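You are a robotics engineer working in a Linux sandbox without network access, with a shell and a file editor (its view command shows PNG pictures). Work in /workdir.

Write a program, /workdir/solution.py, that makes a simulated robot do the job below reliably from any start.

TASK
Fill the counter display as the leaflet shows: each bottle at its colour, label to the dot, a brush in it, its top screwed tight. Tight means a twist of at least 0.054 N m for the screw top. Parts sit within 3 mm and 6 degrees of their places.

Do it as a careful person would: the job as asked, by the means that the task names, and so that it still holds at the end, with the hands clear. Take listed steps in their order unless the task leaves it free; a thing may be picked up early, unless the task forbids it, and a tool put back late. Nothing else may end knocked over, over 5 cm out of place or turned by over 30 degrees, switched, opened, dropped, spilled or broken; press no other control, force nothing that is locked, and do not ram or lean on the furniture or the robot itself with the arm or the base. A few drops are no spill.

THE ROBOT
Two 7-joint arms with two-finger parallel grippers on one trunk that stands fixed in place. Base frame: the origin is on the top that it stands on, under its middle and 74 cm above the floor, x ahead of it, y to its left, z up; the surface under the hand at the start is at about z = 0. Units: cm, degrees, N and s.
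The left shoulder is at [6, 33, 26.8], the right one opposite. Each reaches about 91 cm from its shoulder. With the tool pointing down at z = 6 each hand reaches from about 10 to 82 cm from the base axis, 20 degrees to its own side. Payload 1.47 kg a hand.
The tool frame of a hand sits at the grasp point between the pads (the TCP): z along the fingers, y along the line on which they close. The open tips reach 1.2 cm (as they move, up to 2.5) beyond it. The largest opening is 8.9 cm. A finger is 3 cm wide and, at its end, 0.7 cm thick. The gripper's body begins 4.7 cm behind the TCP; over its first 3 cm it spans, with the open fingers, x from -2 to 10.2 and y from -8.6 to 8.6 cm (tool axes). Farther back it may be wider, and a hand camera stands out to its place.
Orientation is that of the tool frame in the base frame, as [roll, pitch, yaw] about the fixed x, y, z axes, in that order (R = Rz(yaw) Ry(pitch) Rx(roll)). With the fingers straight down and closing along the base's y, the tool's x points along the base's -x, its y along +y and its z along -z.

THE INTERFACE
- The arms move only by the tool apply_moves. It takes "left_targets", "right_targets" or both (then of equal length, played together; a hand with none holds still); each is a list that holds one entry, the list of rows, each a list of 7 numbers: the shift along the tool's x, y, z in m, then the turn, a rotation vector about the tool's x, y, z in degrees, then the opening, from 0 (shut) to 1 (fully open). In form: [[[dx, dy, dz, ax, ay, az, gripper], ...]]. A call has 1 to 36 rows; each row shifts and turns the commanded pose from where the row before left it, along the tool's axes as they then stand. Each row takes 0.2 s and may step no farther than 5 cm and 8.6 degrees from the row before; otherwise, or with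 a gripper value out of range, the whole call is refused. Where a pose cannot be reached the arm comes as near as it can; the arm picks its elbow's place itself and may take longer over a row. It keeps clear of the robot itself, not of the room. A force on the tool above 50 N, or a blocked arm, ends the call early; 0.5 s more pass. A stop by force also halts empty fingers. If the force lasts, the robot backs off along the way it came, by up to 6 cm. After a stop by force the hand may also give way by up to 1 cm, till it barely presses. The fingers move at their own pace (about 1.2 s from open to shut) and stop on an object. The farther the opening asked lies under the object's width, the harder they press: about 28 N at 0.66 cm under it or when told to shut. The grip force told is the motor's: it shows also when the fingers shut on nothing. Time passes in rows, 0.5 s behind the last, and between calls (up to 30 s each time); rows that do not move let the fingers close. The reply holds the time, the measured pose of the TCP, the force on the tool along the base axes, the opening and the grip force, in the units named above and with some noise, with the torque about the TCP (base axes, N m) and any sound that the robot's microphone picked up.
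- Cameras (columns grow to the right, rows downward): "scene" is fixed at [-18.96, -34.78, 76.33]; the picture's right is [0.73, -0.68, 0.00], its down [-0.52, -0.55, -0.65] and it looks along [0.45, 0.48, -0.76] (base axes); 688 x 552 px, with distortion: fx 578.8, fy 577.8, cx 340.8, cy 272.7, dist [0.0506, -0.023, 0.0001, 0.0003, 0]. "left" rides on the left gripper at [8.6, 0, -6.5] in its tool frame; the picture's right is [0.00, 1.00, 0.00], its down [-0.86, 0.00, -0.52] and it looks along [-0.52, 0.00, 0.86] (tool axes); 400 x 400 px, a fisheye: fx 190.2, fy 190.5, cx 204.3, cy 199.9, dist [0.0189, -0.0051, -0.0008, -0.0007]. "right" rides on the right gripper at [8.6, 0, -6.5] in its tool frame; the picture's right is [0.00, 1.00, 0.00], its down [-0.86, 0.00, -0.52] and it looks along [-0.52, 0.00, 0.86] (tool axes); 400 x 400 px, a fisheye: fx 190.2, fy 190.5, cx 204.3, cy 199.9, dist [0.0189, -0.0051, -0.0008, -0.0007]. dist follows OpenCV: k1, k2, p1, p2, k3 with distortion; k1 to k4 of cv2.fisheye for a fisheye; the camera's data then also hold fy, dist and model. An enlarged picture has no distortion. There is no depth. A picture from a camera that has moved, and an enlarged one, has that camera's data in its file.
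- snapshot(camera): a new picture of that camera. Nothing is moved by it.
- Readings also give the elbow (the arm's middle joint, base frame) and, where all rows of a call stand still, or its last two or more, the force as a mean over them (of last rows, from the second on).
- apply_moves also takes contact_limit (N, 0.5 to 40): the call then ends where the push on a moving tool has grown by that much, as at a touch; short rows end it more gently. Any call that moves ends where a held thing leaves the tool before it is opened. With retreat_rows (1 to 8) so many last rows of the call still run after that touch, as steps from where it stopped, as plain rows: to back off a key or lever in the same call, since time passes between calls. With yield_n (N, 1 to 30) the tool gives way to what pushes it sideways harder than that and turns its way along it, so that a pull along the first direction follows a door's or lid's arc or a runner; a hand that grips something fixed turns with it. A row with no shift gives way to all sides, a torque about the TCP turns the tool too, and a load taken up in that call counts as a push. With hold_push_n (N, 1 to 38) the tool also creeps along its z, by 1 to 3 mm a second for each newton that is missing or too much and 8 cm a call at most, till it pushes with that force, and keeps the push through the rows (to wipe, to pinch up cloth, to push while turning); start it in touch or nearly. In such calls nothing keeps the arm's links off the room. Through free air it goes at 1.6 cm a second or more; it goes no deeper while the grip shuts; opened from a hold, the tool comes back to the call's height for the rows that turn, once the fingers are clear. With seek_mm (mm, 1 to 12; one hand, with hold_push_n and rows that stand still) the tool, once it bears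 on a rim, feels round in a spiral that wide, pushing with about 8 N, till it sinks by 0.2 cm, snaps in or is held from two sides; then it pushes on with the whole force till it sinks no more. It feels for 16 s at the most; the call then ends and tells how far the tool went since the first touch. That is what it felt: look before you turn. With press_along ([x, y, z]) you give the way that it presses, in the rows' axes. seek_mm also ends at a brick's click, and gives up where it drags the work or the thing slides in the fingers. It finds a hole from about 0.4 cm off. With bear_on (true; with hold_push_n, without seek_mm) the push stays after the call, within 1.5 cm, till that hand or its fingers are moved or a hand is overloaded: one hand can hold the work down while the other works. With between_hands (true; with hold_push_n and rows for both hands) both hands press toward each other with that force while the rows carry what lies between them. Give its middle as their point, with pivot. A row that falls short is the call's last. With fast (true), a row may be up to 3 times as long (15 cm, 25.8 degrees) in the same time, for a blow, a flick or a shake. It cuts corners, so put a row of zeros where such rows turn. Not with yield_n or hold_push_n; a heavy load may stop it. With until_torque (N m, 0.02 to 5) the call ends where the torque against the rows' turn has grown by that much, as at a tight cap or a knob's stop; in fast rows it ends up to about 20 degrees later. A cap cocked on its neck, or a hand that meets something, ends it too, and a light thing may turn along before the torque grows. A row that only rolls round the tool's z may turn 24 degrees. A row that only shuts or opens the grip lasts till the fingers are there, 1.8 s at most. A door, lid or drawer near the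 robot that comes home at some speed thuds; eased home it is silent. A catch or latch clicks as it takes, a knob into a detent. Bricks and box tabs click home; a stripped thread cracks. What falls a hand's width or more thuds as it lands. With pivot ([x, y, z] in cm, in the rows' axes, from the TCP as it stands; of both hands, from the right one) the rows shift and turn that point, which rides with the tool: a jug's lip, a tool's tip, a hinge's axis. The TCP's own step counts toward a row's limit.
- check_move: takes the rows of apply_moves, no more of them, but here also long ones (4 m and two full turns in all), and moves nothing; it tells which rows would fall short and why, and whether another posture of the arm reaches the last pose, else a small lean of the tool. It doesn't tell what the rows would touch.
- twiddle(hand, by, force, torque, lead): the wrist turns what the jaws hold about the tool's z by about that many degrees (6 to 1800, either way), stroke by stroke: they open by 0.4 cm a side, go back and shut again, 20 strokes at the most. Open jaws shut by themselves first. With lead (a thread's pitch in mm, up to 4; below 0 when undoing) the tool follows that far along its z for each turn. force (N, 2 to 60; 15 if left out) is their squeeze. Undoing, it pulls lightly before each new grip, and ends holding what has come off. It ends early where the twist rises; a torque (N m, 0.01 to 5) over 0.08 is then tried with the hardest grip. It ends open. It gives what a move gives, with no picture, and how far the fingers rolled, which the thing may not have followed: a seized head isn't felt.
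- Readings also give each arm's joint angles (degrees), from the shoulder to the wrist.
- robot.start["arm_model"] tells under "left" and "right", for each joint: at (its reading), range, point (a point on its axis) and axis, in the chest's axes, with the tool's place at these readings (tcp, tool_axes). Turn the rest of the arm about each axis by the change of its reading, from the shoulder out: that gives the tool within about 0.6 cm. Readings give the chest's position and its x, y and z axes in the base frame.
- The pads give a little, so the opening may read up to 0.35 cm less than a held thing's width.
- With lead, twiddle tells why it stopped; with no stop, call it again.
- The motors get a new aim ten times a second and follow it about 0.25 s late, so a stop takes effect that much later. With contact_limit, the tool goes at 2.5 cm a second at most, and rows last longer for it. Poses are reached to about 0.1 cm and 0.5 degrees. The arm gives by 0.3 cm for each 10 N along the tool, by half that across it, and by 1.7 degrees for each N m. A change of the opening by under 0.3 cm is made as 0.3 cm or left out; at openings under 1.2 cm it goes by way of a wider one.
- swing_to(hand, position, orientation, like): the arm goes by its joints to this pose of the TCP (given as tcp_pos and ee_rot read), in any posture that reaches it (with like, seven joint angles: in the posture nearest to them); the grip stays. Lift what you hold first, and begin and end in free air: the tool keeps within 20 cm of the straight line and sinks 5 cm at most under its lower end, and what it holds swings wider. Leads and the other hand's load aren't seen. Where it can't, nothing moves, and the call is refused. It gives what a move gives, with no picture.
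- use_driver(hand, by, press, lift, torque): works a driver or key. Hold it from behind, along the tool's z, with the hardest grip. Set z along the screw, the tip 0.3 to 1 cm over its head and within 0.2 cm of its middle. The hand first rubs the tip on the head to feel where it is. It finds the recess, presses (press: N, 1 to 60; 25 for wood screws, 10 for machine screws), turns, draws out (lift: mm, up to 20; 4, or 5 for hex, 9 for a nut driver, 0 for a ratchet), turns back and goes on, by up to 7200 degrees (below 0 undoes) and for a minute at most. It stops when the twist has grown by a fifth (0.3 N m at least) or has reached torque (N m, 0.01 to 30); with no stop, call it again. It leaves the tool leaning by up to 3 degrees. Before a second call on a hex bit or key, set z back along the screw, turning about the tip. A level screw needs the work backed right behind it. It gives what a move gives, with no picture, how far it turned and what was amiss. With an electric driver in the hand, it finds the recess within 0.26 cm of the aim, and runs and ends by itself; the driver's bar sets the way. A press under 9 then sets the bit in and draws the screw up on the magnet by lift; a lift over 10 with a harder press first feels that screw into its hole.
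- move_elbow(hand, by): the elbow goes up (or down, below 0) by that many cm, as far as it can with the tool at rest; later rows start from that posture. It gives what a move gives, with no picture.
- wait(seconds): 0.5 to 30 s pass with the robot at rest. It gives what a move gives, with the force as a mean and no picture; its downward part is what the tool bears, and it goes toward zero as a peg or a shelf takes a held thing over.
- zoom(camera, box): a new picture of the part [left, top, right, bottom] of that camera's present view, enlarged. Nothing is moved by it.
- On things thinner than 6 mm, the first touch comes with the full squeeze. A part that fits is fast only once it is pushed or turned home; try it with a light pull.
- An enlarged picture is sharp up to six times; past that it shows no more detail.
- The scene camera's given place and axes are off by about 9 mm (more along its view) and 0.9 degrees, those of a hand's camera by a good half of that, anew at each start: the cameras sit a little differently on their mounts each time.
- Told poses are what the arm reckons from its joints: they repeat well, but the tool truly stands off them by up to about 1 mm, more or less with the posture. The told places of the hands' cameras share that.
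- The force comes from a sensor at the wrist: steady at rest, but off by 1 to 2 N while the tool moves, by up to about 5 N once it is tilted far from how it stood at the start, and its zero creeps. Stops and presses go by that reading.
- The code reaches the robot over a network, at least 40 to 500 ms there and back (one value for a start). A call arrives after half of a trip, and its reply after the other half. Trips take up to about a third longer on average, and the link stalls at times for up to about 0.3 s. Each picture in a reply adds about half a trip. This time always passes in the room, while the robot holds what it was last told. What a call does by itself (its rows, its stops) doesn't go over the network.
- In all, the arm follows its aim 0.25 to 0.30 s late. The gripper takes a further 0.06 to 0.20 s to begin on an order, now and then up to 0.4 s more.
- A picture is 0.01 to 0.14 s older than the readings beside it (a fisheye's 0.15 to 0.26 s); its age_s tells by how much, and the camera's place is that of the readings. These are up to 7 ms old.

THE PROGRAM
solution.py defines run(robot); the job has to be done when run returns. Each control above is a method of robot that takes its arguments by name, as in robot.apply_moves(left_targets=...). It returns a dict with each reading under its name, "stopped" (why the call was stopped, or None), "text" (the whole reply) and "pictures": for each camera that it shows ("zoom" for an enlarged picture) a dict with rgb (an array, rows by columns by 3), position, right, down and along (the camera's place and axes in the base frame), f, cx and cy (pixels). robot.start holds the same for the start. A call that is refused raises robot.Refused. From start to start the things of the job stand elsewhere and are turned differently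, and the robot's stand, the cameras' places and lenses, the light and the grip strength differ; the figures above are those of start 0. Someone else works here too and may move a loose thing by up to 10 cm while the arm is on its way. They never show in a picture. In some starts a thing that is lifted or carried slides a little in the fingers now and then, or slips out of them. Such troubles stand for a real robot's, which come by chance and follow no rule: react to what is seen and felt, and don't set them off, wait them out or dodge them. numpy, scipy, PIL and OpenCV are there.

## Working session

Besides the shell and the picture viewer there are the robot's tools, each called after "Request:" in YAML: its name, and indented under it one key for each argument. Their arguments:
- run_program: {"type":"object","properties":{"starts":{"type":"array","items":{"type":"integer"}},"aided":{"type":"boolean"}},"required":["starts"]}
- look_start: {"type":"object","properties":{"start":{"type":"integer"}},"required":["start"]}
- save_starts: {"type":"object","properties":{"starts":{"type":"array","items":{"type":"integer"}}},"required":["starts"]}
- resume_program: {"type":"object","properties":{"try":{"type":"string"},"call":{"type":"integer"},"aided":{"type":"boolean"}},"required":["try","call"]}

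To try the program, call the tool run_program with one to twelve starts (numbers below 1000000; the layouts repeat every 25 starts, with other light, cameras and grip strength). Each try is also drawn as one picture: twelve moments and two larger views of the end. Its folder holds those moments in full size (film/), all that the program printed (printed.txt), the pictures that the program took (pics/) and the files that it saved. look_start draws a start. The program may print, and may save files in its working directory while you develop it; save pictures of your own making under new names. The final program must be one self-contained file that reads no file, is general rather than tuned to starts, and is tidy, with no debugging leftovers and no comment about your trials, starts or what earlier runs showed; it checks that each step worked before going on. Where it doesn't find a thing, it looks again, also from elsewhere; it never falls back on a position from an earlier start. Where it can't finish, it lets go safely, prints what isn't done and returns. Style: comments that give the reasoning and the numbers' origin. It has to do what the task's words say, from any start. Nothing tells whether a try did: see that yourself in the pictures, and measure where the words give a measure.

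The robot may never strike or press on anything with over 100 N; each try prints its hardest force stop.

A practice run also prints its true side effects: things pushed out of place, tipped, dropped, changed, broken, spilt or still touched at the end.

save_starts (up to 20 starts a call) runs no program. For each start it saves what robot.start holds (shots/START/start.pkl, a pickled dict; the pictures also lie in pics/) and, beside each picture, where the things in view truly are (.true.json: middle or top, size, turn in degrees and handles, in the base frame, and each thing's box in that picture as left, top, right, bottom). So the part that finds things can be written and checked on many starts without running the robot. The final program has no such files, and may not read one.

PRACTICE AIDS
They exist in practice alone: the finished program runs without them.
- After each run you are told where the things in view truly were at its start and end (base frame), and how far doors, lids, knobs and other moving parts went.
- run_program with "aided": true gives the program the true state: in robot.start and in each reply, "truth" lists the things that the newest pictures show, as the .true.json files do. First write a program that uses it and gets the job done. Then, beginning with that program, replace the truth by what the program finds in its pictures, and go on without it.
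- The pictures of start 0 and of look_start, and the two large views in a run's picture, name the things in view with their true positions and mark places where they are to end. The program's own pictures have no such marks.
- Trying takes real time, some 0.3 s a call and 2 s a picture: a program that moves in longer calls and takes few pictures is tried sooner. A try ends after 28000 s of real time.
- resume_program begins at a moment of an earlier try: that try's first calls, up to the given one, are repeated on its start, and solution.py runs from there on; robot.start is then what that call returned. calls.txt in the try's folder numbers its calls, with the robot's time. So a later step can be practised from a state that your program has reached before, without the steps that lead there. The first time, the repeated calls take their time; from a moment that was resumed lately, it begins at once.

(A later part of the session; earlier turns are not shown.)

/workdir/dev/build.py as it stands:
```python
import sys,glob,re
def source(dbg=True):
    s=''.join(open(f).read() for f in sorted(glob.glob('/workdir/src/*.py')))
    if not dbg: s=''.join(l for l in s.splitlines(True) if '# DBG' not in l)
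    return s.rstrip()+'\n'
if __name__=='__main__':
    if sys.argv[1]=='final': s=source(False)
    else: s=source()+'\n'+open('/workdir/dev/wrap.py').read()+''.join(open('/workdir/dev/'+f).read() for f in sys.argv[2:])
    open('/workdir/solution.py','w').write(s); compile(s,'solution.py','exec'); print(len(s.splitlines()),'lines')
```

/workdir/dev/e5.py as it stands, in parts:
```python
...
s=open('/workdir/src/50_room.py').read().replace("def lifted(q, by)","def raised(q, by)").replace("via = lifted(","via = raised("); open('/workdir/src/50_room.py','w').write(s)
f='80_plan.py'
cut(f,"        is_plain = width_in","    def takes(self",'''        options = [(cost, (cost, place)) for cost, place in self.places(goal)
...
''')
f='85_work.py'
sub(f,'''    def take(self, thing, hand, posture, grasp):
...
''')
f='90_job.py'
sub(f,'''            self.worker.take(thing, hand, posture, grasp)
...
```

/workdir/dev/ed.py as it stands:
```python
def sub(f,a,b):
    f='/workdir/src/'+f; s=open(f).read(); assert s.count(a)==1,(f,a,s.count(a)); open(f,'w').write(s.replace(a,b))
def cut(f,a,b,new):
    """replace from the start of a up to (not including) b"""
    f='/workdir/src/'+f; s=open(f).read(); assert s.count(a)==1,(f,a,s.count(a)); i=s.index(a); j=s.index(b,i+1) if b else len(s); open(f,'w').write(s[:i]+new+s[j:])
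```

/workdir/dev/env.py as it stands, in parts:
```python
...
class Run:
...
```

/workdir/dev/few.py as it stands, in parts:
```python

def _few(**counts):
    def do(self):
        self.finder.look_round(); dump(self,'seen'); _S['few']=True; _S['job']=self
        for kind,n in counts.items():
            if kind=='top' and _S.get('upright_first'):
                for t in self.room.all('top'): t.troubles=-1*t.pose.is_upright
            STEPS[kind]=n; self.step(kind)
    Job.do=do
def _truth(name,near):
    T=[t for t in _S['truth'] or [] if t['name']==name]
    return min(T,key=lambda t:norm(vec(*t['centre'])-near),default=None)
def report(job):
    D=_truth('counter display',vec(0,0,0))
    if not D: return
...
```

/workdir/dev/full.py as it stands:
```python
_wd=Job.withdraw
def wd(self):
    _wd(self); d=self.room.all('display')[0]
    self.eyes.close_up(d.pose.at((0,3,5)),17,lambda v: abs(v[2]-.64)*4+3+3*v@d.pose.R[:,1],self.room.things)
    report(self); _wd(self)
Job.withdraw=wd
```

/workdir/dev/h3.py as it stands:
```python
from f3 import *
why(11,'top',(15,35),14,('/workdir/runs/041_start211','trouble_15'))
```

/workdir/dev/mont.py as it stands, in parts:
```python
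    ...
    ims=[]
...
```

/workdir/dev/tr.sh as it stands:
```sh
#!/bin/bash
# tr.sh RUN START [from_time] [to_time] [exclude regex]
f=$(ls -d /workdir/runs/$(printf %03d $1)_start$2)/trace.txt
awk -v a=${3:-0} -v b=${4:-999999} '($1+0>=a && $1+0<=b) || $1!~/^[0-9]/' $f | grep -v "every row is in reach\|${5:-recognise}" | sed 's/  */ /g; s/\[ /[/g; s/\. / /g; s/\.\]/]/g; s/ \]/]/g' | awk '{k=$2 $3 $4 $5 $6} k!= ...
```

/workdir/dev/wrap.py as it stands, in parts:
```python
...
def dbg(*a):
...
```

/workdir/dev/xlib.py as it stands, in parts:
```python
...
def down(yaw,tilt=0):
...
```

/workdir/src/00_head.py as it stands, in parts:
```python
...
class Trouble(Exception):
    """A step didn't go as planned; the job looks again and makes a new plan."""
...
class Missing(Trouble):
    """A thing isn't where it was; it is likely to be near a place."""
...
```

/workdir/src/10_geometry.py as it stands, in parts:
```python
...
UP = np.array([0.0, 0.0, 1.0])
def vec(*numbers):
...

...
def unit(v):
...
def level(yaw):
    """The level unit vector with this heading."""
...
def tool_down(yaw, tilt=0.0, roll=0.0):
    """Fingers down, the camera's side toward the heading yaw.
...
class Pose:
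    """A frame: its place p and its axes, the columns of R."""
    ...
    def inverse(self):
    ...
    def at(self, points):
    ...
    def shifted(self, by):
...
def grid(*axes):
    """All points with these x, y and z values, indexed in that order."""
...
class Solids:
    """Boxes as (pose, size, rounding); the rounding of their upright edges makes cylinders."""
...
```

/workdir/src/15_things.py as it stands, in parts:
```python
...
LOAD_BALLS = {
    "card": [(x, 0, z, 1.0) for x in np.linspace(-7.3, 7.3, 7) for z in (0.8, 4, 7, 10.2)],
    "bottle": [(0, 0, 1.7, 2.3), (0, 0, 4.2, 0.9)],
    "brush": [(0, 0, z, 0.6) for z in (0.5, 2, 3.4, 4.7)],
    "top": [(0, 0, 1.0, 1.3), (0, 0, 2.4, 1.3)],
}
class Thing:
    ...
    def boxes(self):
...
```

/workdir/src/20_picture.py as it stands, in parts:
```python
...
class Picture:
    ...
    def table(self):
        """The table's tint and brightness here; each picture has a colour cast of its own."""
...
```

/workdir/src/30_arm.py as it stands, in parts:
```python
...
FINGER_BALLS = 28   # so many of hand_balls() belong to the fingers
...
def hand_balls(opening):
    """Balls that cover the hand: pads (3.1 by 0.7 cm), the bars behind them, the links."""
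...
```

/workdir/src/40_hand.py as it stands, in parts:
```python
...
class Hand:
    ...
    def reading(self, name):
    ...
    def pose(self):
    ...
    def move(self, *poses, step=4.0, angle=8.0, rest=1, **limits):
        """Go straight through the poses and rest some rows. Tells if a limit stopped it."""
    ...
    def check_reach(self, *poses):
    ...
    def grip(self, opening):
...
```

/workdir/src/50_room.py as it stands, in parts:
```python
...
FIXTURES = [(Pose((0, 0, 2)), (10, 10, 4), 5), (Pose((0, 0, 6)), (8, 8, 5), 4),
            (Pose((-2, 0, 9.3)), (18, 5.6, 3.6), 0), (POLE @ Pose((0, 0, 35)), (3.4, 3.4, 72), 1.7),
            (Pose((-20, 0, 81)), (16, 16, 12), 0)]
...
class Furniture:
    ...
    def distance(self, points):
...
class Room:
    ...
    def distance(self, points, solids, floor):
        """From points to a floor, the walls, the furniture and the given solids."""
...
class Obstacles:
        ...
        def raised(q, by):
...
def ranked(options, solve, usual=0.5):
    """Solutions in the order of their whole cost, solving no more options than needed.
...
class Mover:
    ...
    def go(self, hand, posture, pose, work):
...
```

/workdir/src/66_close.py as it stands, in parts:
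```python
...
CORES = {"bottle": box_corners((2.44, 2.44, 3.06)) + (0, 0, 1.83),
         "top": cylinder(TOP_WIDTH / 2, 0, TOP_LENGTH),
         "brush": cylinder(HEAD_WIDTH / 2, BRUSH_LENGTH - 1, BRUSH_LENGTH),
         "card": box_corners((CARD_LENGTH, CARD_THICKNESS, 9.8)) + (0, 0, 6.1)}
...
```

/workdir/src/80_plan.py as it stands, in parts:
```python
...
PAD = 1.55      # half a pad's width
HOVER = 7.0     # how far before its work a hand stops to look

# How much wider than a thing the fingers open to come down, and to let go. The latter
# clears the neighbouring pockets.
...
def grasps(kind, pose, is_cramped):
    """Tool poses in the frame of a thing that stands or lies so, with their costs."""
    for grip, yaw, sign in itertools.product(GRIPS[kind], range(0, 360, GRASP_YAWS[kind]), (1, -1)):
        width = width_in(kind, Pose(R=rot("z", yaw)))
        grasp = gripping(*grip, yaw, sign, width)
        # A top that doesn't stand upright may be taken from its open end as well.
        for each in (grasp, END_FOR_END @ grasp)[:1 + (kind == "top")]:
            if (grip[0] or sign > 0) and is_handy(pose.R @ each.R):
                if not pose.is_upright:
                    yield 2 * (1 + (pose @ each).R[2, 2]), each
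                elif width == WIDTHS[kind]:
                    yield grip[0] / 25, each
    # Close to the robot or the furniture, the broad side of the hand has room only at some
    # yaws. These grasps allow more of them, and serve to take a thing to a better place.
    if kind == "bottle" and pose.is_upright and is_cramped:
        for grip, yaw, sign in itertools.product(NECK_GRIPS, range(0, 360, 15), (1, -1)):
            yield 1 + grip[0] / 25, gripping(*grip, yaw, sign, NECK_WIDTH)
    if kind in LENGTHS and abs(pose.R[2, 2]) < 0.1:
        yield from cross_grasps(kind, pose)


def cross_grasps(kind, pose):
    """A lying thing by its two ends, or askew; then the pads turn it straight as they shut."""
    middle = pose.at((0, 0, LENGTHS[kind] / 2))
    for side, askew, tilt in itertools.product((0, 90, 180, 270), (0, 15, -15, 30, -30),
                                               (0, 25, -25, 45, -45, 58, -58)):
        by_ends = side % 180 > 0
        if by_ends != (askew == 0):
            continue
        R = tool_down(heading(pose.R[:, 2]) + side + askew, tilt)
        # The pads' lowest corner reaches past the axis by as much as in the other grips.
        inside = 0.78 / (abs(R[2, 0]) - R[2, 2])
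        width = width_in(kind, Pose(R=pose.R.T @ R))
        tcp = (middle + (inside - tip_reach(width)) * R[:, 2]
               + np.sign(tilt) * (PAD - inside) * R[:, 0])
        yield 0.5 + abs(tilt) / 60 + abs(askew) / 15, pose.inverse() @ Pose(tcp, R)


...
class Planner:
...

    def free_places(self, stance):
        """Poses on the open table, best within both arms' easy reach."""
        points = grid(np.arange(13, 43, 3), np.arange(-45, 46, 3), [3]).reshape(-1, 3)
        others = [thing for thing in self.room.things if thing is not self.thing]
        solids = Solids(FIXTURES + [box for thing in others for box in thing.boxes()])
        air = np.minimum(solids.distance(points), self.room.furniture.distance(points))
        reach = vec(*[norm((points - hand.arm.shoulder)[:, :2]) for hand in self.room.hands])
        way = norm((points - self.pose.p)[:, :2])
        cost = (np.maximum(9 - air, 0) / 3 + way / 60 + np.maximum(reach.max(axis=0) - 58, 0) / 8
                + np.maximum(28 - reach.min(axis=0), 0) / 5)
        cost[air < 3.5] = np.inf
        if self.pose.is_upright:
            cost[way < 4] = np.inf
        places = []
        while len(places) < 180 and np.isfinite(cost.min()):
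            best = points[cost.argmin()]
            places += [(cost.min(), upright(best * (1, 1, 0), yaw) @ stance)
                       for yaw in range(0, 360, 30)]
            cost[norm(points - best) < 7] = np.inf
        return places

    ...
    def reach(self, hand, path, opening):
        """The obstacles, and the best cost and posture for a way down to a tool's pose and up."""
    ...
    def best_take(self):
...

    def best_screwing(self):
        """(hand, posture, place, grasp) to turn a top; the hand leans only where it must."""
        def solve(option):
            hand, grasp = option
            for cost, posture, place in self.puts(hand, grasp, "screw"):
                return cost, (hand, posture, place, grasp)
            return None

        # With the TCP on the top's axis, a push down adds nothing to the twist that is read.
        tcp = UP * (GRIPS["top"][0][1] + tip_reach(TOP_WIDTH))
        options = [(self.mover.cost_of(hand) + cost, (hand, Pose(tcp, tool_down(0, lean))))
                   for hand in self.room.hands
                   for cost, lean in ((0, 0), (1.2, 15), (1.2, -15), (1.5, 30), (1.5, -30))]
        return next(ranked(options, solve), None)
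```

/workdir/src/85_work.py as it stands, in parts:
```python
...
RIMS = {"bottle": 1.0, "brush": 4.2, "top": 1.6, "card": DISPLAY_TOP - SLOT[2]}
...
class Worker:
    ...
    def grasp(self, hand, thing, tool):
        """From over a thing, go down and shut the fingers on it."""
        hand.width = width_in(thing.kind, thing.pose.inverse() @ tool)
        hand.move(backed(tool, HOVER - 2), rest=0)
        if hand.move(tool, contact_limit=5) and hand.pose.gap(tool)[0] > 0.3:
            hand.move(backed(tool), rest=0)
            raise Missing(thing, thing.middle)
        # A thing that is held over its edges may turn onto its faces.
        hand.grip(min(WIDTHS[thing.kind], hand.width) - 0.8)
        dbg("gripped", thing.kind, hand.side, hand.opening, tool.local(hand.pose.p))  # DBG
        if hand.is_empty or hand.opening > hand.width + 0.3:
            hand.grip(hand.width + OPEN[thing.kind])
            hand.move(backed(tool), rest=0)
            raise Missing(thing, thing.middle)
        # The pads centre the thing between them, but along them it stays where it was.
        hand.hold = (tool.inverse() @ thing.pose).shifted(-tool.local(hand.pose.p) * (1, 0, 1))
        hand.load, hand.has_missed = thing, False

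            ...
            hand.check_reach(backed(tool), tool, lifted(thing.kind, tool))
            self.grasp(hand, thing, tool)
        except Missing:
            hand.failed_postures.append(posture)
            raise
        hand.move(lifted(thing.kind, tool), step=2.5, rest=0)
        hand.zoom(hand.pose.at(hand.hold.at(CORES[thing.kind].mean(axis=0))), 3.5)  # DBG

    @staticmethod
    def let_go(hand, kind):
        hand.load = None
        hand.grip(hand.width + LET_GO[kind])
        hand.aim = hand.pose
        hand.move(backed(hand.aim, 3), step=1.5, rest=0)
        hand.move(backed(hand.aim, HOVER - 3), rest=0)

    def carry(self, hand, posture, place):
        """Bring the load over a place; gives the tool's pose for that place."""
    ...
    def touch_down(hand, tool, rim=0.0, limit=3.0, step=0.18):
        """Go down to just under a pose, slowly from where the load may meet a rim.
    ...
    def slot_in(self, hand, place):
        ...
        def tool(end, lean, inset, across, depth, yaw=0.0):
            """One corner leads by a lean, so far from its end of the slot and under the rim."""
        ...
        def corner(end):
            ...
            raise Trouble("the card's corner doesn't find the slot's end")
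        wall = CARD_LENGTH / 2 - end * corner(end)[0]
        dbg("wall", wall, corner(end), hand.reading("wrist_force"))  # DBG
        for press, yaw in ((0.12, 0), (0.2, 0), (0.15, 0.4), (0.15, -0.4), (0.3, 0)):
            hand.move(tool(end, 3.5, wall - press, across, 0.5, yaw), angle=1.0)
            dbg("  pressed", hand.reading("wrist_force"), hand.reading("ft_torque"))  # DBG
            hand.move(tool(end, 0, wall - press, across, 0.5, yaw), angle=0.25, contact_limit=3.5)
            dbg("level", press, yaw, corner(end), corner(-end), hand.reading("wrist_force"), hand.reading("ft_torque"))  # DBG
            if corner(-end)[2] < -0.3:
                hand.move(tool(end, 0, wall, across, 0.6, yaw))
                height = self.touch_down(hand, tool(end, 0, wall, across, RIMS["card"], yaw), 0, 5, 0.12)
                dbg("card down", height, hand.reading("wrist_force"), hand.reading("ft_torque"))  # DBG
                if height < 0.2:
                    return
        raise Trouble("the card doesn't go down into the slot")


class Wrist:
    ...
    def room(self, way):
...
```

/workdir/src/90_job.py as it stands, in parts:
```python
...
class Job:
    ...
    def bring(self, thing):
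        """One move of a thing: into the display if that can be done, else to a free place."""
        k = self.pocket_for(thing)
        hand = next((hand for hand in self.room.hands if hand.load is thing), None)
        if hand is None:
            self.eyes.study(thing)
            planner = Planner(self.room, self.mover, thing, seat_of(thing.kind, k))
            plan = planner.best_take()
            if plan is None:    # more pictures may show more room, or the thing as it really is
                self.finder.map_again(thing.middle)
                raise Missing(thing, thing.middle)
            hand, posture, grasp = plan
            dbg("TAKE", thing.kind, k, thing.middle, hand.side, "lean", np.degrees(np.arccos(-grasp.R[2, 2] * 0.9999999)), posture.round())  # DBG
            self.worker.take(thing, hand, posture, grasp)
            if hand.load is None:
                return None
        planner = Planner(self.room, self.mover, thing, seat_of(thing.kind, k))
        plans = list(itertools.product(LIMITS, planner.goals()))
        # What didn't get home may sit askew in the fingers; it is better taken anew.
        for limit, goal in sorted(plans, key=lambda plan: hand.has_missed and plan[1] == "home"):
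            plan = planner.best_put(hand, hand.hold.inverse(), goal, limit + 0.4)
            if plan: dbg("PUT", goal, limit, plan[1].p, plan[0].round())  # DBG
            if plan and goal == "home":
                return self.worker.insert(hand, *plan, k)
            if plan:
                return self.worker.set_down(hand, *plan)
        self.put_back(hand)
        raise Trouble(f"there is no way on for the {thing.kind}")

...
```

```bash
cd /workdir/dev; python3 - <<'EOF'
from ed import *
sub('80_plan.py','''        yield 0.5 + abs(tilt) / 60 + abs(askew) / 15, pose.inverse() @ Pose(tcp, R)
''','''        cost = 0.5 + abs(tilt) / 60 + abs(askew) / 15
        yield cost, pose.inverse() @ Pose(tcp, R)
        if by_ends and tilt and is_cramped:     # the pads cover only the nearer half of each end
            yield cost + 0.5, pose.inverse() @ Pose(tcp - 0.8 * unit(R[:, 2] * (1, 1, 0)), R)
''')
sub('80_plan.py','yield from cross_grasps(kind, pose)','yield from cross_grasps(kind, pose, is_cramped)')
sub('80_plan.py','def cross_grasps(kind, pose):','def cross_grasps(kind, pose, is_cramped):')
cut('85_work.py','''            if corner(-end)[2] < -0.3:
                hand.move(tool(end, 0, wall, across, 0.6, yaw))''','''        raise Trouble("the card doesn't go down''','''            height = corner(-end)[2] + RIMS["card"] - 0.6
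            # A card that hugs a wall of the slot may catch on it halfway down.
            for aside in (0.0, 0.06, -0.06, 0.12, -0.12):
                if height > 0.6:    # the other corner still rests on the rim
                    break
                hand.move(tool(end, 0, wall + 0.04, across + aside, 0.6, yaw))
                floor = tool(end, 0, wall + 0.04, across + aside, RIMS["card"], yaw)
                height = self.touch_down(hand, floor, 0, 5, 0.12)
                dbg("card down", aside, height, hand.reading("wrist_force"), hand.reading("ft_torque"))  # DBG
                if height < 0.2:
                    return
''')
sub('85_work.py','''            height = corner(-end)[2] + RIMS["card"] - 0.6
''','''            if corner(-end)[2] > -0.3:
                continue
''')
sub('85_work.py','''                if height > 0.6:    # the other corner still rests on the rim
                    break
                hand.move''','''                hand.move''')
sub('85_work.py','''                if height < 0.2:
                    return
''','''                if height < 0.2:
                    return
                if height > 0.6:    # the other corner rests on the rim after all
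                    break
''')
EOF
python3 h3.py | head -5; W=150 ./tr.sh 41 156 600 720 xx; echo; W=150 ./tr.sh 41 156 1770 1860 xx; echo; W=150 ./tr.sh 41 208 1480 1560 xx; echo;  W=150 ./tr.sh 41 212 1600 1740 xx
```

```text
L 11 top [14.95 35.02  0.95] yaw -77 axis [ 0.21 -0.98 -0.  ] near: [] display [17.02  8.63  0.  ] -87 furn 19.6
   ok 3.0 l w3.4 lean58 h12 hand 0.3/0.8 arm 0.3/0.8 [ -57.   20.   41.  152.  -12.   73. -168.]
   ok 4.5 l w3.4 lean45 h12 hand 0.3/0.6 arm 0.3/0.6 [-72.  72.  70. 144. 130. -77.  66.]
   ok 5.0 l w3.4 lean25 h12 hand 0.3/0.3 arm 0.3/0.5 [-158.  -17.  141.  154. -167.  -39.  162.]
   ok 5.2 l w3.4 lean58 h12 hand 0.3/0.1 arm 0.3/0.1 [ -86.   38.   65.  152.  -29.   80. -150.]
604 DONE bottle 5 (array([0.04, 0.04, 0.65]), -91.0, 0)
608 marks bottle [1.97 nan nan nan]
608 plan home 2.3
608 TAKE bottle 0 [36.55 23.67 1.85] right lean 0.03 [62 41 0 78 -0 61 9]
616 confirm bottle 0.75 [0.05 -0.01 0] 0.01 0.87
623 gripped bottle right 2.8 [0.01 -0.03 0.05]
625 PUT home 2.3 [15.82 3.96 1.2] [75 -7 0 144 0 43 165]
631 TEXT swing_to ['stopped (right hand): the held thing left the tool; the commanded pose is now the measured one']
631 TROUBLE a bottle isn't where it was
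639 recognise [19.66 9.94 0] [0.83 0.64 0.39 0.47 0.43 0.42]
639 found bottle [21.14 11.93 1.85] 1.0 (array([0.06, -0.03, 0.65]), -58.0, 0)
643 marks bottle [nan 0.08 nan nan]
648 marks bottle [nan 0.08 0.06 nan]
653 marks bottle [2.29 nan 0.08 0.06]
653 plan home 2.3
653 TAKE bottle 0 [21.14 11.93 1.85] right lean 0.03 [71 10 -0 125 0 45 -52]
661 confirm bottle 0.74 [0.04 0.04 0] 1.6 0.87
669 gripped bottle right 2.84 [-0.03 -0.01 -0.02]
670 PUT home 2.3 [15.82 3.96 1.2] [75 -7 0 144 0 43 -15]
675 TROUBLE a display isn't where it was
685 PUT stand 2.3 [34 -6 0] [44 -5 0 143 0 41 -136]
700 set down bottle 0.02 [-0.2 -0.2 0]
704 plan home 2.3
704 TAKE bottle 0 [34 -6 1.85] right lean 15.0 [35 -13 16 155 -17 29 -115]
710 confirm bottle 0.74 [0.04 0.08 0] 0.42 0.7
718 gripped bottle right 2.8 [0.02 -0.01 0.06]
720 PUT home 2.3 [15.92 4 1.2] [114 6 -37 128 0 62 -14]

1775 DONE top 5 (array([0.05, 9.97, -0.5]), 111.0, 0)
1780 marks top [nan 0.01]
1780 plan stand 2.3
1780 TAKE top 5 [39.03 12.35 0.95] left lean 58.0 [37 -13 -20 160 60 27 68]
1787 confirm top 0.84 [0.05 -0.11 0] 0.04 0.51
1794 gripped top left 1.12 [-0.04 -0 0.04]
1797 TROUBLE a top isn't where it was
1801 recognise [39.05 12.29 0] [0 0 0 0.02 0 0]
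1822 spots [0.94 0.78 0.74 0.71 0.7 0.53 0.53 0.51 0.51 0.42 0.4 0.39 0.34 0.28 0.2 0.19 0.18 0.16]
1829 recognise [31.23 16.21 0] [0.36 0.36 0.48 0.43 0.51 0.95]
1829 found top [30.91 15.82 0.95] 0.0 (array([-15.01, -11.82, 5.75]), -54.0, 0)
1833 marks top [2.1 nan]
1833 plan shift 2.3
1833 TAKE top 5 [30.91 15.82 0.95] left lean 90.0 [35 -20 0 161 0 39 77]
1843 confirm top 0.89 [0.01 -0.03 0] 0.03 0.87
1850 gripped top left 1.84 [0 0.02 -0.05]
1852 PUT shift 2.3 [32.25 19.16 0.95] [31 -22 -0 163 -0 39 74]

1496 confirm top 0.86 [-0.09 0.04 0] 0.17 0.87
1503 gripped top right 1.08 [-0.05 -0.01 0.02]
1507 TROUBLE a top isn't where it was
1512 recognise [23.4 34.18 0] [0.03 0.07 0.04 0.08 0 0]
1549 spots [0.96 0.76 0.75 0.73 0.71 0.69 0.68 0.66 0.5 0.46 0.46 0.45 0.43 0.42 0.38 0.37 0.28 0.27]
1557 recognise [25.29 40.63 0] [0.37 0.37 0.47 0.45 0.5 0.95]
1557 found top [25.28 40.66 0.95] 0.0 (array([-8.58, -3.26, 0.05]), -14.0, 90)

1661 TROUBLE a top doesn't get tight
1668 marks top [2.48 nan]
1668 plan home 2.3
1668 TAKE top 5 [15.88 7.94 0.95] right lean 58.0 [20 6 37 139 41 46 55]
1677 confirm top 0.89 [-0.14 0.08 0] 0.23 0.51
1683 gripped top right 1.87 [0.03 -0.03 0.02]
1684 PUT home 2.3 [23.48 -32.53 5.5] [-50 -17 -3 159 31 90 -157]
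1697 dots [0, 1, 2, 3] [0.05 -0.09 0] 0.03
1711 feel top -0.04 0.01
1713 pressed -0.91 [-0.3 -0.4 8.9]
1720 TIGHTEN left [75 47 -0 58 0 74 165] 0.0
1739 dots [4, 5] [-0.07 0.06 0] -0.02
```

```bash
cd /workdir/dev; W=170 ./tr.sh 41 208 1440 1506 xx | tail -5; W=150 ./tr.sh 41 212 1560 1662 xx; for s in 163 205 210 212 216; do echo "== $s"; grep -B3 -A2 "TROUBLE a bottle" ../runs/041_start$s/trace.txt | grep -v "every row" | sed 's/  */ /g' | cut -c1-150; done; cat > h4.py <<'EOF'
from env import *
for n,t0,t1 in((208,1480,1560),(156,1775,1835)):
    R=Run('/workdir/runs/041_start%d'%n)
    for e in R.log:
        if t0<e['t']<t1: print(n,int(e['t']),e['tag'],[(t['centre'],t['yaw'],t['tilt']) for t in e['truth'] if t['name']=='screw top' and t['centre'][2]<3])
EOF
python3 h4.py
```

```text
1470 marks top [2.36 nan]
1470 plan shift 2.3
1470 TAKE top 3 [23.49 34.15 0.95] right lean 90.0 [75 55 0 56 -0 69 119]
1496 confirm top 0.86 [-0.09 0.04 0] 0.17 0.87
1503 gripped top right 1.08 [-0.05 -0.01 0.02]
1572 feel top -0.02 1.41
1574 pressed -0.64 [0.3 -0.7 0.4]
1577 pressed -0.85 [-0.5 -0.8 8.5]
1584 TIGHTEN right [89 -105 -49 166 -53 114 -162] 0.0
1592 dots [2, 3, 4, 5] [-0.08 0.08 0] -0.02
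1599 gripped top right 1.83 [0.02 -0.02 -0.04]
1661 TROUBLE a top doesn't get tight
== 163
221 plan stand 3.8
221 TAKE bottle 0 [12.83 40.87 1.85] left lean 16.0 [ 1. -77. -49. 169. -37. 97. 43.]
229 confirm bottle 0.49 [0.04 0.11 0. ] 8.55 0.76
229 TROUBLE a bottle isn't where it was
235 recognise [12.83 40.87 0. ] [0.84 0.6 0.38 0.46 0.41 0.37]
235 found bottle [12.86 40.86 1.85] 1.0 (array([0.04, 0.04, 0.65]), 80.0, 0)
--
248 TAKE bottle 4 [15.67 34.85 1.85] left lean 38.0 [-14. -14. 8. 157. -0. 75. -3.]
253 confirm bottle 0.48 [1.13 0.02 0. ] 1.67 0.43
258 TROUBLE a bottle isn't where it was
264 recognise [15.67 34.85 0. ] [0.86 0.61 0.39 0.49 0.42 0.36]
264 found bottle [15.73 34.83 1.85] 1.0 (array([-0.03, -0.03, 0.65]), 4.0, 0)
--
277 plan home 2.3
277 TAKE bottle 3 [21.14 33.41 1.85] right lean 0.03 [77. 50. 0. 62. -0. 68. 86.]
294 confirm bottle -0.01 [ 0. -0.1 0. ] 0.0 0.87
294 TROUBLE a bottle isn't where it was
298 recognise [21.14 33.41 0. ] [0.15 0.17 0.1 0.04 0.17 0.1 ]
326 spots [1. 0.97 0.95 0.87 0.85 0.84 0.79 0.78 0.68 0.68 0.65 0.63 0.61 0.58 0.56 0.52 0.4 0.4 ]
== 205
416 plan stand 2.3
416 TAKE bottle 3 [ 4.43 42.58 1.85] left lean 38.0 [-99. -14. -1. 157. -0. 75. 0.]
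422 confirm bottle 0.05 [0.1 0.1 0. ] 0.0 0.46
422 TROUBLE a bottle isn't where it was
427 recognise [ 4.43 42.58 0. ] [0.25 0.28 0.15 0.27 0.22 0.28]
456 spots [1. 1. 0.87 0.86 0.8 0.73 0.64 0.6 0.59 0.42 0.42 0.37 0.34 0.34 0.34 0.23 0.23 0.2 ]
== 210
286 confirm bottle 0.87 [-0.05 -0.04 0. ] 0.05 0.73
291 gripped bottle left 2.0 [-0.03 0.02 -0. ]
293 TROUBLE a bottle isn't where it was
297 recognise [20.2 39.9 0. ] [0.01 0.01 0.01 0.01 0.01 0.01]
314 spots [1. 0.81 0.75 0.69 0.68 0.59 0.59 0.55 0.55 0.55 0.46 0.46 0.46 0.42 0.32 0.28 0.19 0.18]
== 212
250 TAKE bottle 3 [10.42 2.65 1.85] left lean 15.0 [ 54. -27. 16. 164. 33. 43. 81.]
271 confirm bottle 0.85 [-0.06 -0.06 0. ] 2.26 0.72
276 TROUBLE a bottle isn't where it was
283 recognise [10.42 2.65 0. ] [0.36 0.31 0.26 0.41 0.3 0.21]
309 spots [1. 0.77 0.7 0.66 0.62 0.47 0.46 0.46 0.45 0.4 0.33 0.31 0.28 0.24 0.21 0.16 0.16 0.16]
== 216
586 plan home 2.3
586 TAKE bottle 4 [28.85 25.88 1.85] right lean 0.03 [69. 38. 0. 83. -0. 59. 13.]
592 confirm bottle -0.0 [-0.2 0. 0. ] 0.0 0.88
592 TROUBLE a bottle isn't where it was
596 recognise [28.85 25.88 0. ] [0. 0. 0. 0. 0. 0.]
628 spots [0.87 0.86 0.84 0.81 0.74 0.72 0.63 0.61 0.61 0.59 0.58 0.57 0.45 0.44 0.42 0.42 0.39 0.39]
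208 1496 take [([16.7, 37.4, 1.0], -14.0, 90)]
208 1511 close_up [([16.7, 37.4, 1.0], -14.0, 90)]
208 1524 overview [([16.7, 37.4, 1.0], -14.0, 90)]
208 1528 overview [([16.7, 37.4, 1.0], -14.0, 90)]
208 1534 overview [([16.7, 37.4, 1.0], -14.0, 90)]
208 1545 overview [([16.7, 37.4, 1.0], -14.0, 90)]
208 1549 overview [([16.7, 37.4, 1.0], -14.0, 90)]
208 1556 close_up [([16.7, 37.4, 1.0], -14.0, 90)]
156 1779 close_up []
156 1787 take []
156 1801 close_up []
156 1805 overview []
156 1810 overview []
156 1813 overview []
156 1817 overview []
156 1822 overview []
156 1829 close_up []
156 1833 close_up []
```

```bash
cd /workdir/dev; python3 - <<'EOF'
from ed import *
sub('80_plan.py','''    def best_screwing(self):''','''    def best_sweep(self):
        """(hand, posture, start, end) to push a thing out of a corner with the shut fingers."""
        def solve(option):
            hand, start, end = option
            cost, posture = self.reach(hand, [start.raised(HOVER), start, end], 0.0)[1:]
            return None if posture is None else (cost, (hand, posture, start, end))

        others = [thing for thing in self.room.things if thing is not self.thing]
        solids = Solids(FIXTURES + [box for thing in others for box in thing.boxes()])
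        middle, ground = self.thing.middle, self.room.ground(self.thing.middle)
        core, options = self.pose.at(CORES[self.kind]) - middle, []
        for yaw, turned, tilt, aside in itertools.product(
                range(0, 360, 15), (0, 90, 180, 270), (0, 25, -25), (0, 1, -1)):
            way, R = level(yaw), tool_down(yaw + turned, tilt)
            track = middle + np.arange(SWEEP + 1)[:, None] * way
            air = np.minimum(solids.distance(track), self.room.furniture.distance(track))
            if air.min() < min(air[0] - 0.2, 1.5) or air[-1] < 3.5 or track[-1, 0] < 5:
                continue
            balls = hand_balls(0.0)[:FINGER_BALLS]
            low = balls[balls[:, 2] > 0]
            pads = low[:, :3] @ R.T
            behind = (core @ way).min() - (pads @ way + low[:, 3]).max() - 0.5
            start = Pose(ground + behind * way + aside * level(yaw + 90)
                         + UP * (0.25 - (pads[:, 2] - low[:, 3]).min()), R)
            cost = max(8 - air[-1], 0) / 2 + abs(tilt) / 25 + abs(aside)
            options += [(cost, (hand, start, start.shifted((SWEEP + 0.5) * way)))
                        for hand in self.room.hands]
        return next(ranked(options, solve), None)

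    def best_screwing(self):''')
sub('80_plan.py','''HOVER = 7.0     # how far before its work a hand stops to look
''','''HOVER = 7.0     # how far before its work a hand stops to look
SWEEP = 7.0     # how far a thing is pushed where no grasp reaches it
''')
sub('85_work.py','''    @staticmethod
    def let_go(hand, kind):''','''    def sweep(self, thing, hand, posture, start, end):
        """Push a thing along the table. Where it comes to rest has to be seen afterward."""
        hand.grip(0.0)
        self.mover.go(hand, posture, start.raised(HOVER), thing.middle)
        hand.move(start.raised(HOVER), rest=0)
        hand.check_reach(start, end)
        if not hand.move(start, step=0.4, contact_limit=4):
            hand.move(end, step=0.4, contact_limit=6)
        near = thing.middle + hand.aim.p - start.p
        hand.move(hand.aim.raised(HOVER), rest=0)
        raise Missing(thing, near)

    @staticmethod
    def let_go(hand, kind):''')
sub('90_job.py','''            plan = planner.best_take()
            if plan is None:    # more pictures may show more room, or the thing as it really is
''','''            plan = planner.best_take()
            is_stuck = thing.troubles > 0 if plan is None else thing.troubles % 6 == 5
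            sweep = is_stuck and thing.base is None and planner.best_sweep()
            if sweep:
                dbg("SWEEP", thing.kind, thing.middle, sweep[0].side, sweep[2].p, sweep[3].p)  # DBG
                return self.worker.sweep(thing, *sweep)
            if plan is None:    # more pictures may show more room, or the thing as it really is
''')
EOF
cat >> h2.py <<'EOF'
    if not got:
        t0=time.time(); s=pl.best_sweep(); print('   sweep',s and (s[0].side,s[2].p,s[3].p,s[2].R[:,2],s[2].R[:,0]),'%.0fs'%(time.time()-t0))
EOF
python3 h2.py
```

```text
151 40.87 -3.66 None air head 10.0 tip 6.4 furn 1.5 0s
   sweep None 1s
151 22.67 -43.74 None air head 1.3 tip 3.2 furn 19.3 0s
   sweep ('right', array([ 19.89, -43.28,   2.68]), array([ 26.38, -47.03,   2.68]), array([ 0.,  0., -1.]), array([0.5 , 0.87, 0.  ])) 1s
152 9.01 -52.24 ('shift', 2.3, 'right', 115) air head 5.0 tip 9.3 furn 20.5 2s
152 22.73 -40.6 None air head 2.5 tip 2.3 furn 21.5 0s
   sweep None 0s
153 42.21 -27.97 ('shift', 2.3, 'right', 115) air head 8.0 tip 7.6 furn 6.1 2s
157 29.43 4.15 ('home', 2.3, 'left', 45) air head 5.2 tip 8.8 furn 10.8 1s
159 25.57 6.26 ('shift', 2.3, 'left', 84) air head 2.1 tip 5.6 furn 17.2 1s
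159 34.74 -6.53 ('shift', 2.3, 'left', 84) air head 0.9 tip 5.5 furn 13.6 2s
159 24.58 5.78 ('shift', 2.3, 'left', 84) air head 2.5 tip 5.5 furn 17.2 2s
```

```bash
cd /workdir/dev; python3 - <<'EOF'
from ed import *
cut('80_plan.py','''        others = [thing for thing in self.room.things if thing is not self.thing]
        solids = Solids(FIXTURES + [box for thing in others for box in thing.boxes()])
        middle, ground''','''    def best_screwing''','''        middle, options = self.thing.middle, []
        load, balls = vec(*LOAD_BALLS[self.kind]), hand_balls(0.0)
        pads = balls[balls[:, 2] > 0]
        for yaw in range(0, 360, 15):
            way = level(yaw)
            air = self.air(middle + np.linspace(0, SWEEP, 8)[:, None] * way)
            if air.min() < min(air[0] - 0.2, 1.5) or air[-1] < 3.5 or middle[0] + SWEEP * way[0] < 5:
                continue
            rear = np.min((self.pose.at(load[:, :3]) - middle) @ way - load[:, 3])
            for turned, tilt, aside in itertools.product((0, 90, 180, 270), (0, 25, -25), (0, 1, -1)):
                R = tool_down(yaw + turned, tilt)
                front, low = np.max(pads[:, :3] @ R.T @ vec(way, -UP).T + pads[:, 3:4], axis=0)
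                at = Pose(self.room.ground(middle) + aside * level(yaw + 90) + UP * (low + 0.25), R)
                ends = at.shifted((rear - front - 0.4) * way), at.shifted((SWEEP - front - 1) * way)
                cost = max(8 - air[-1], 0) / 2 + abs(tilt) / 25 + abs(aside)
                options += [(cost, (hand, *ends)) for hand in self.room.hands]
        return next(ranked(options, solve), None)

''')
sub('80_plan.py','''    def free_places(self, stance):
        """Poses on the open table, best within both arms' easy reach."""
        points = grid(np.arange(13, 43, 3), np.arange(-45, 46, 3), [3]).reshape(-1, 3)
        others = [thing for thing in self.room.things if thing is not self.thing]
        solids = Solids(FIXTURES + [box for thing in others for box in thing.boxes()])
        air = np.minimum(solids.distance(points), self.room.furniture.distance(points))
''','''    def air(self, points):
        """How far points are from all but this thing."""
        others = [thing for thing in self.room.things if thing is not self.thing]
        solids = Solids(FIXTURES + [box for thing in others for box in thing.boxes()])
        return np.minimum(solids.distance(points), self.room.furniture.distance(points))

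    def free_places(self, stance):
        """Poses on the open table, best within both arms' easy reach."""
        points = grid(np.arange(13, 43, 3), np.arange(-45, 46, 3), [3]).reshape(-1, 3)
        air = self.air(points)
''')
EOF
python3 h2.py | grep sweep; python3 build.py dev few.py full.py
```

```text
   sweep None 1s
   sweep ('right', array([ 20.03, -43.36,   2.68]), array([ 26.09, -46.86,   2.68]), array([ 0.,  0., -1.]), array([0.5 , 0.87, 0.  ])) 1s
   sweep None 0s
2903 lines
```

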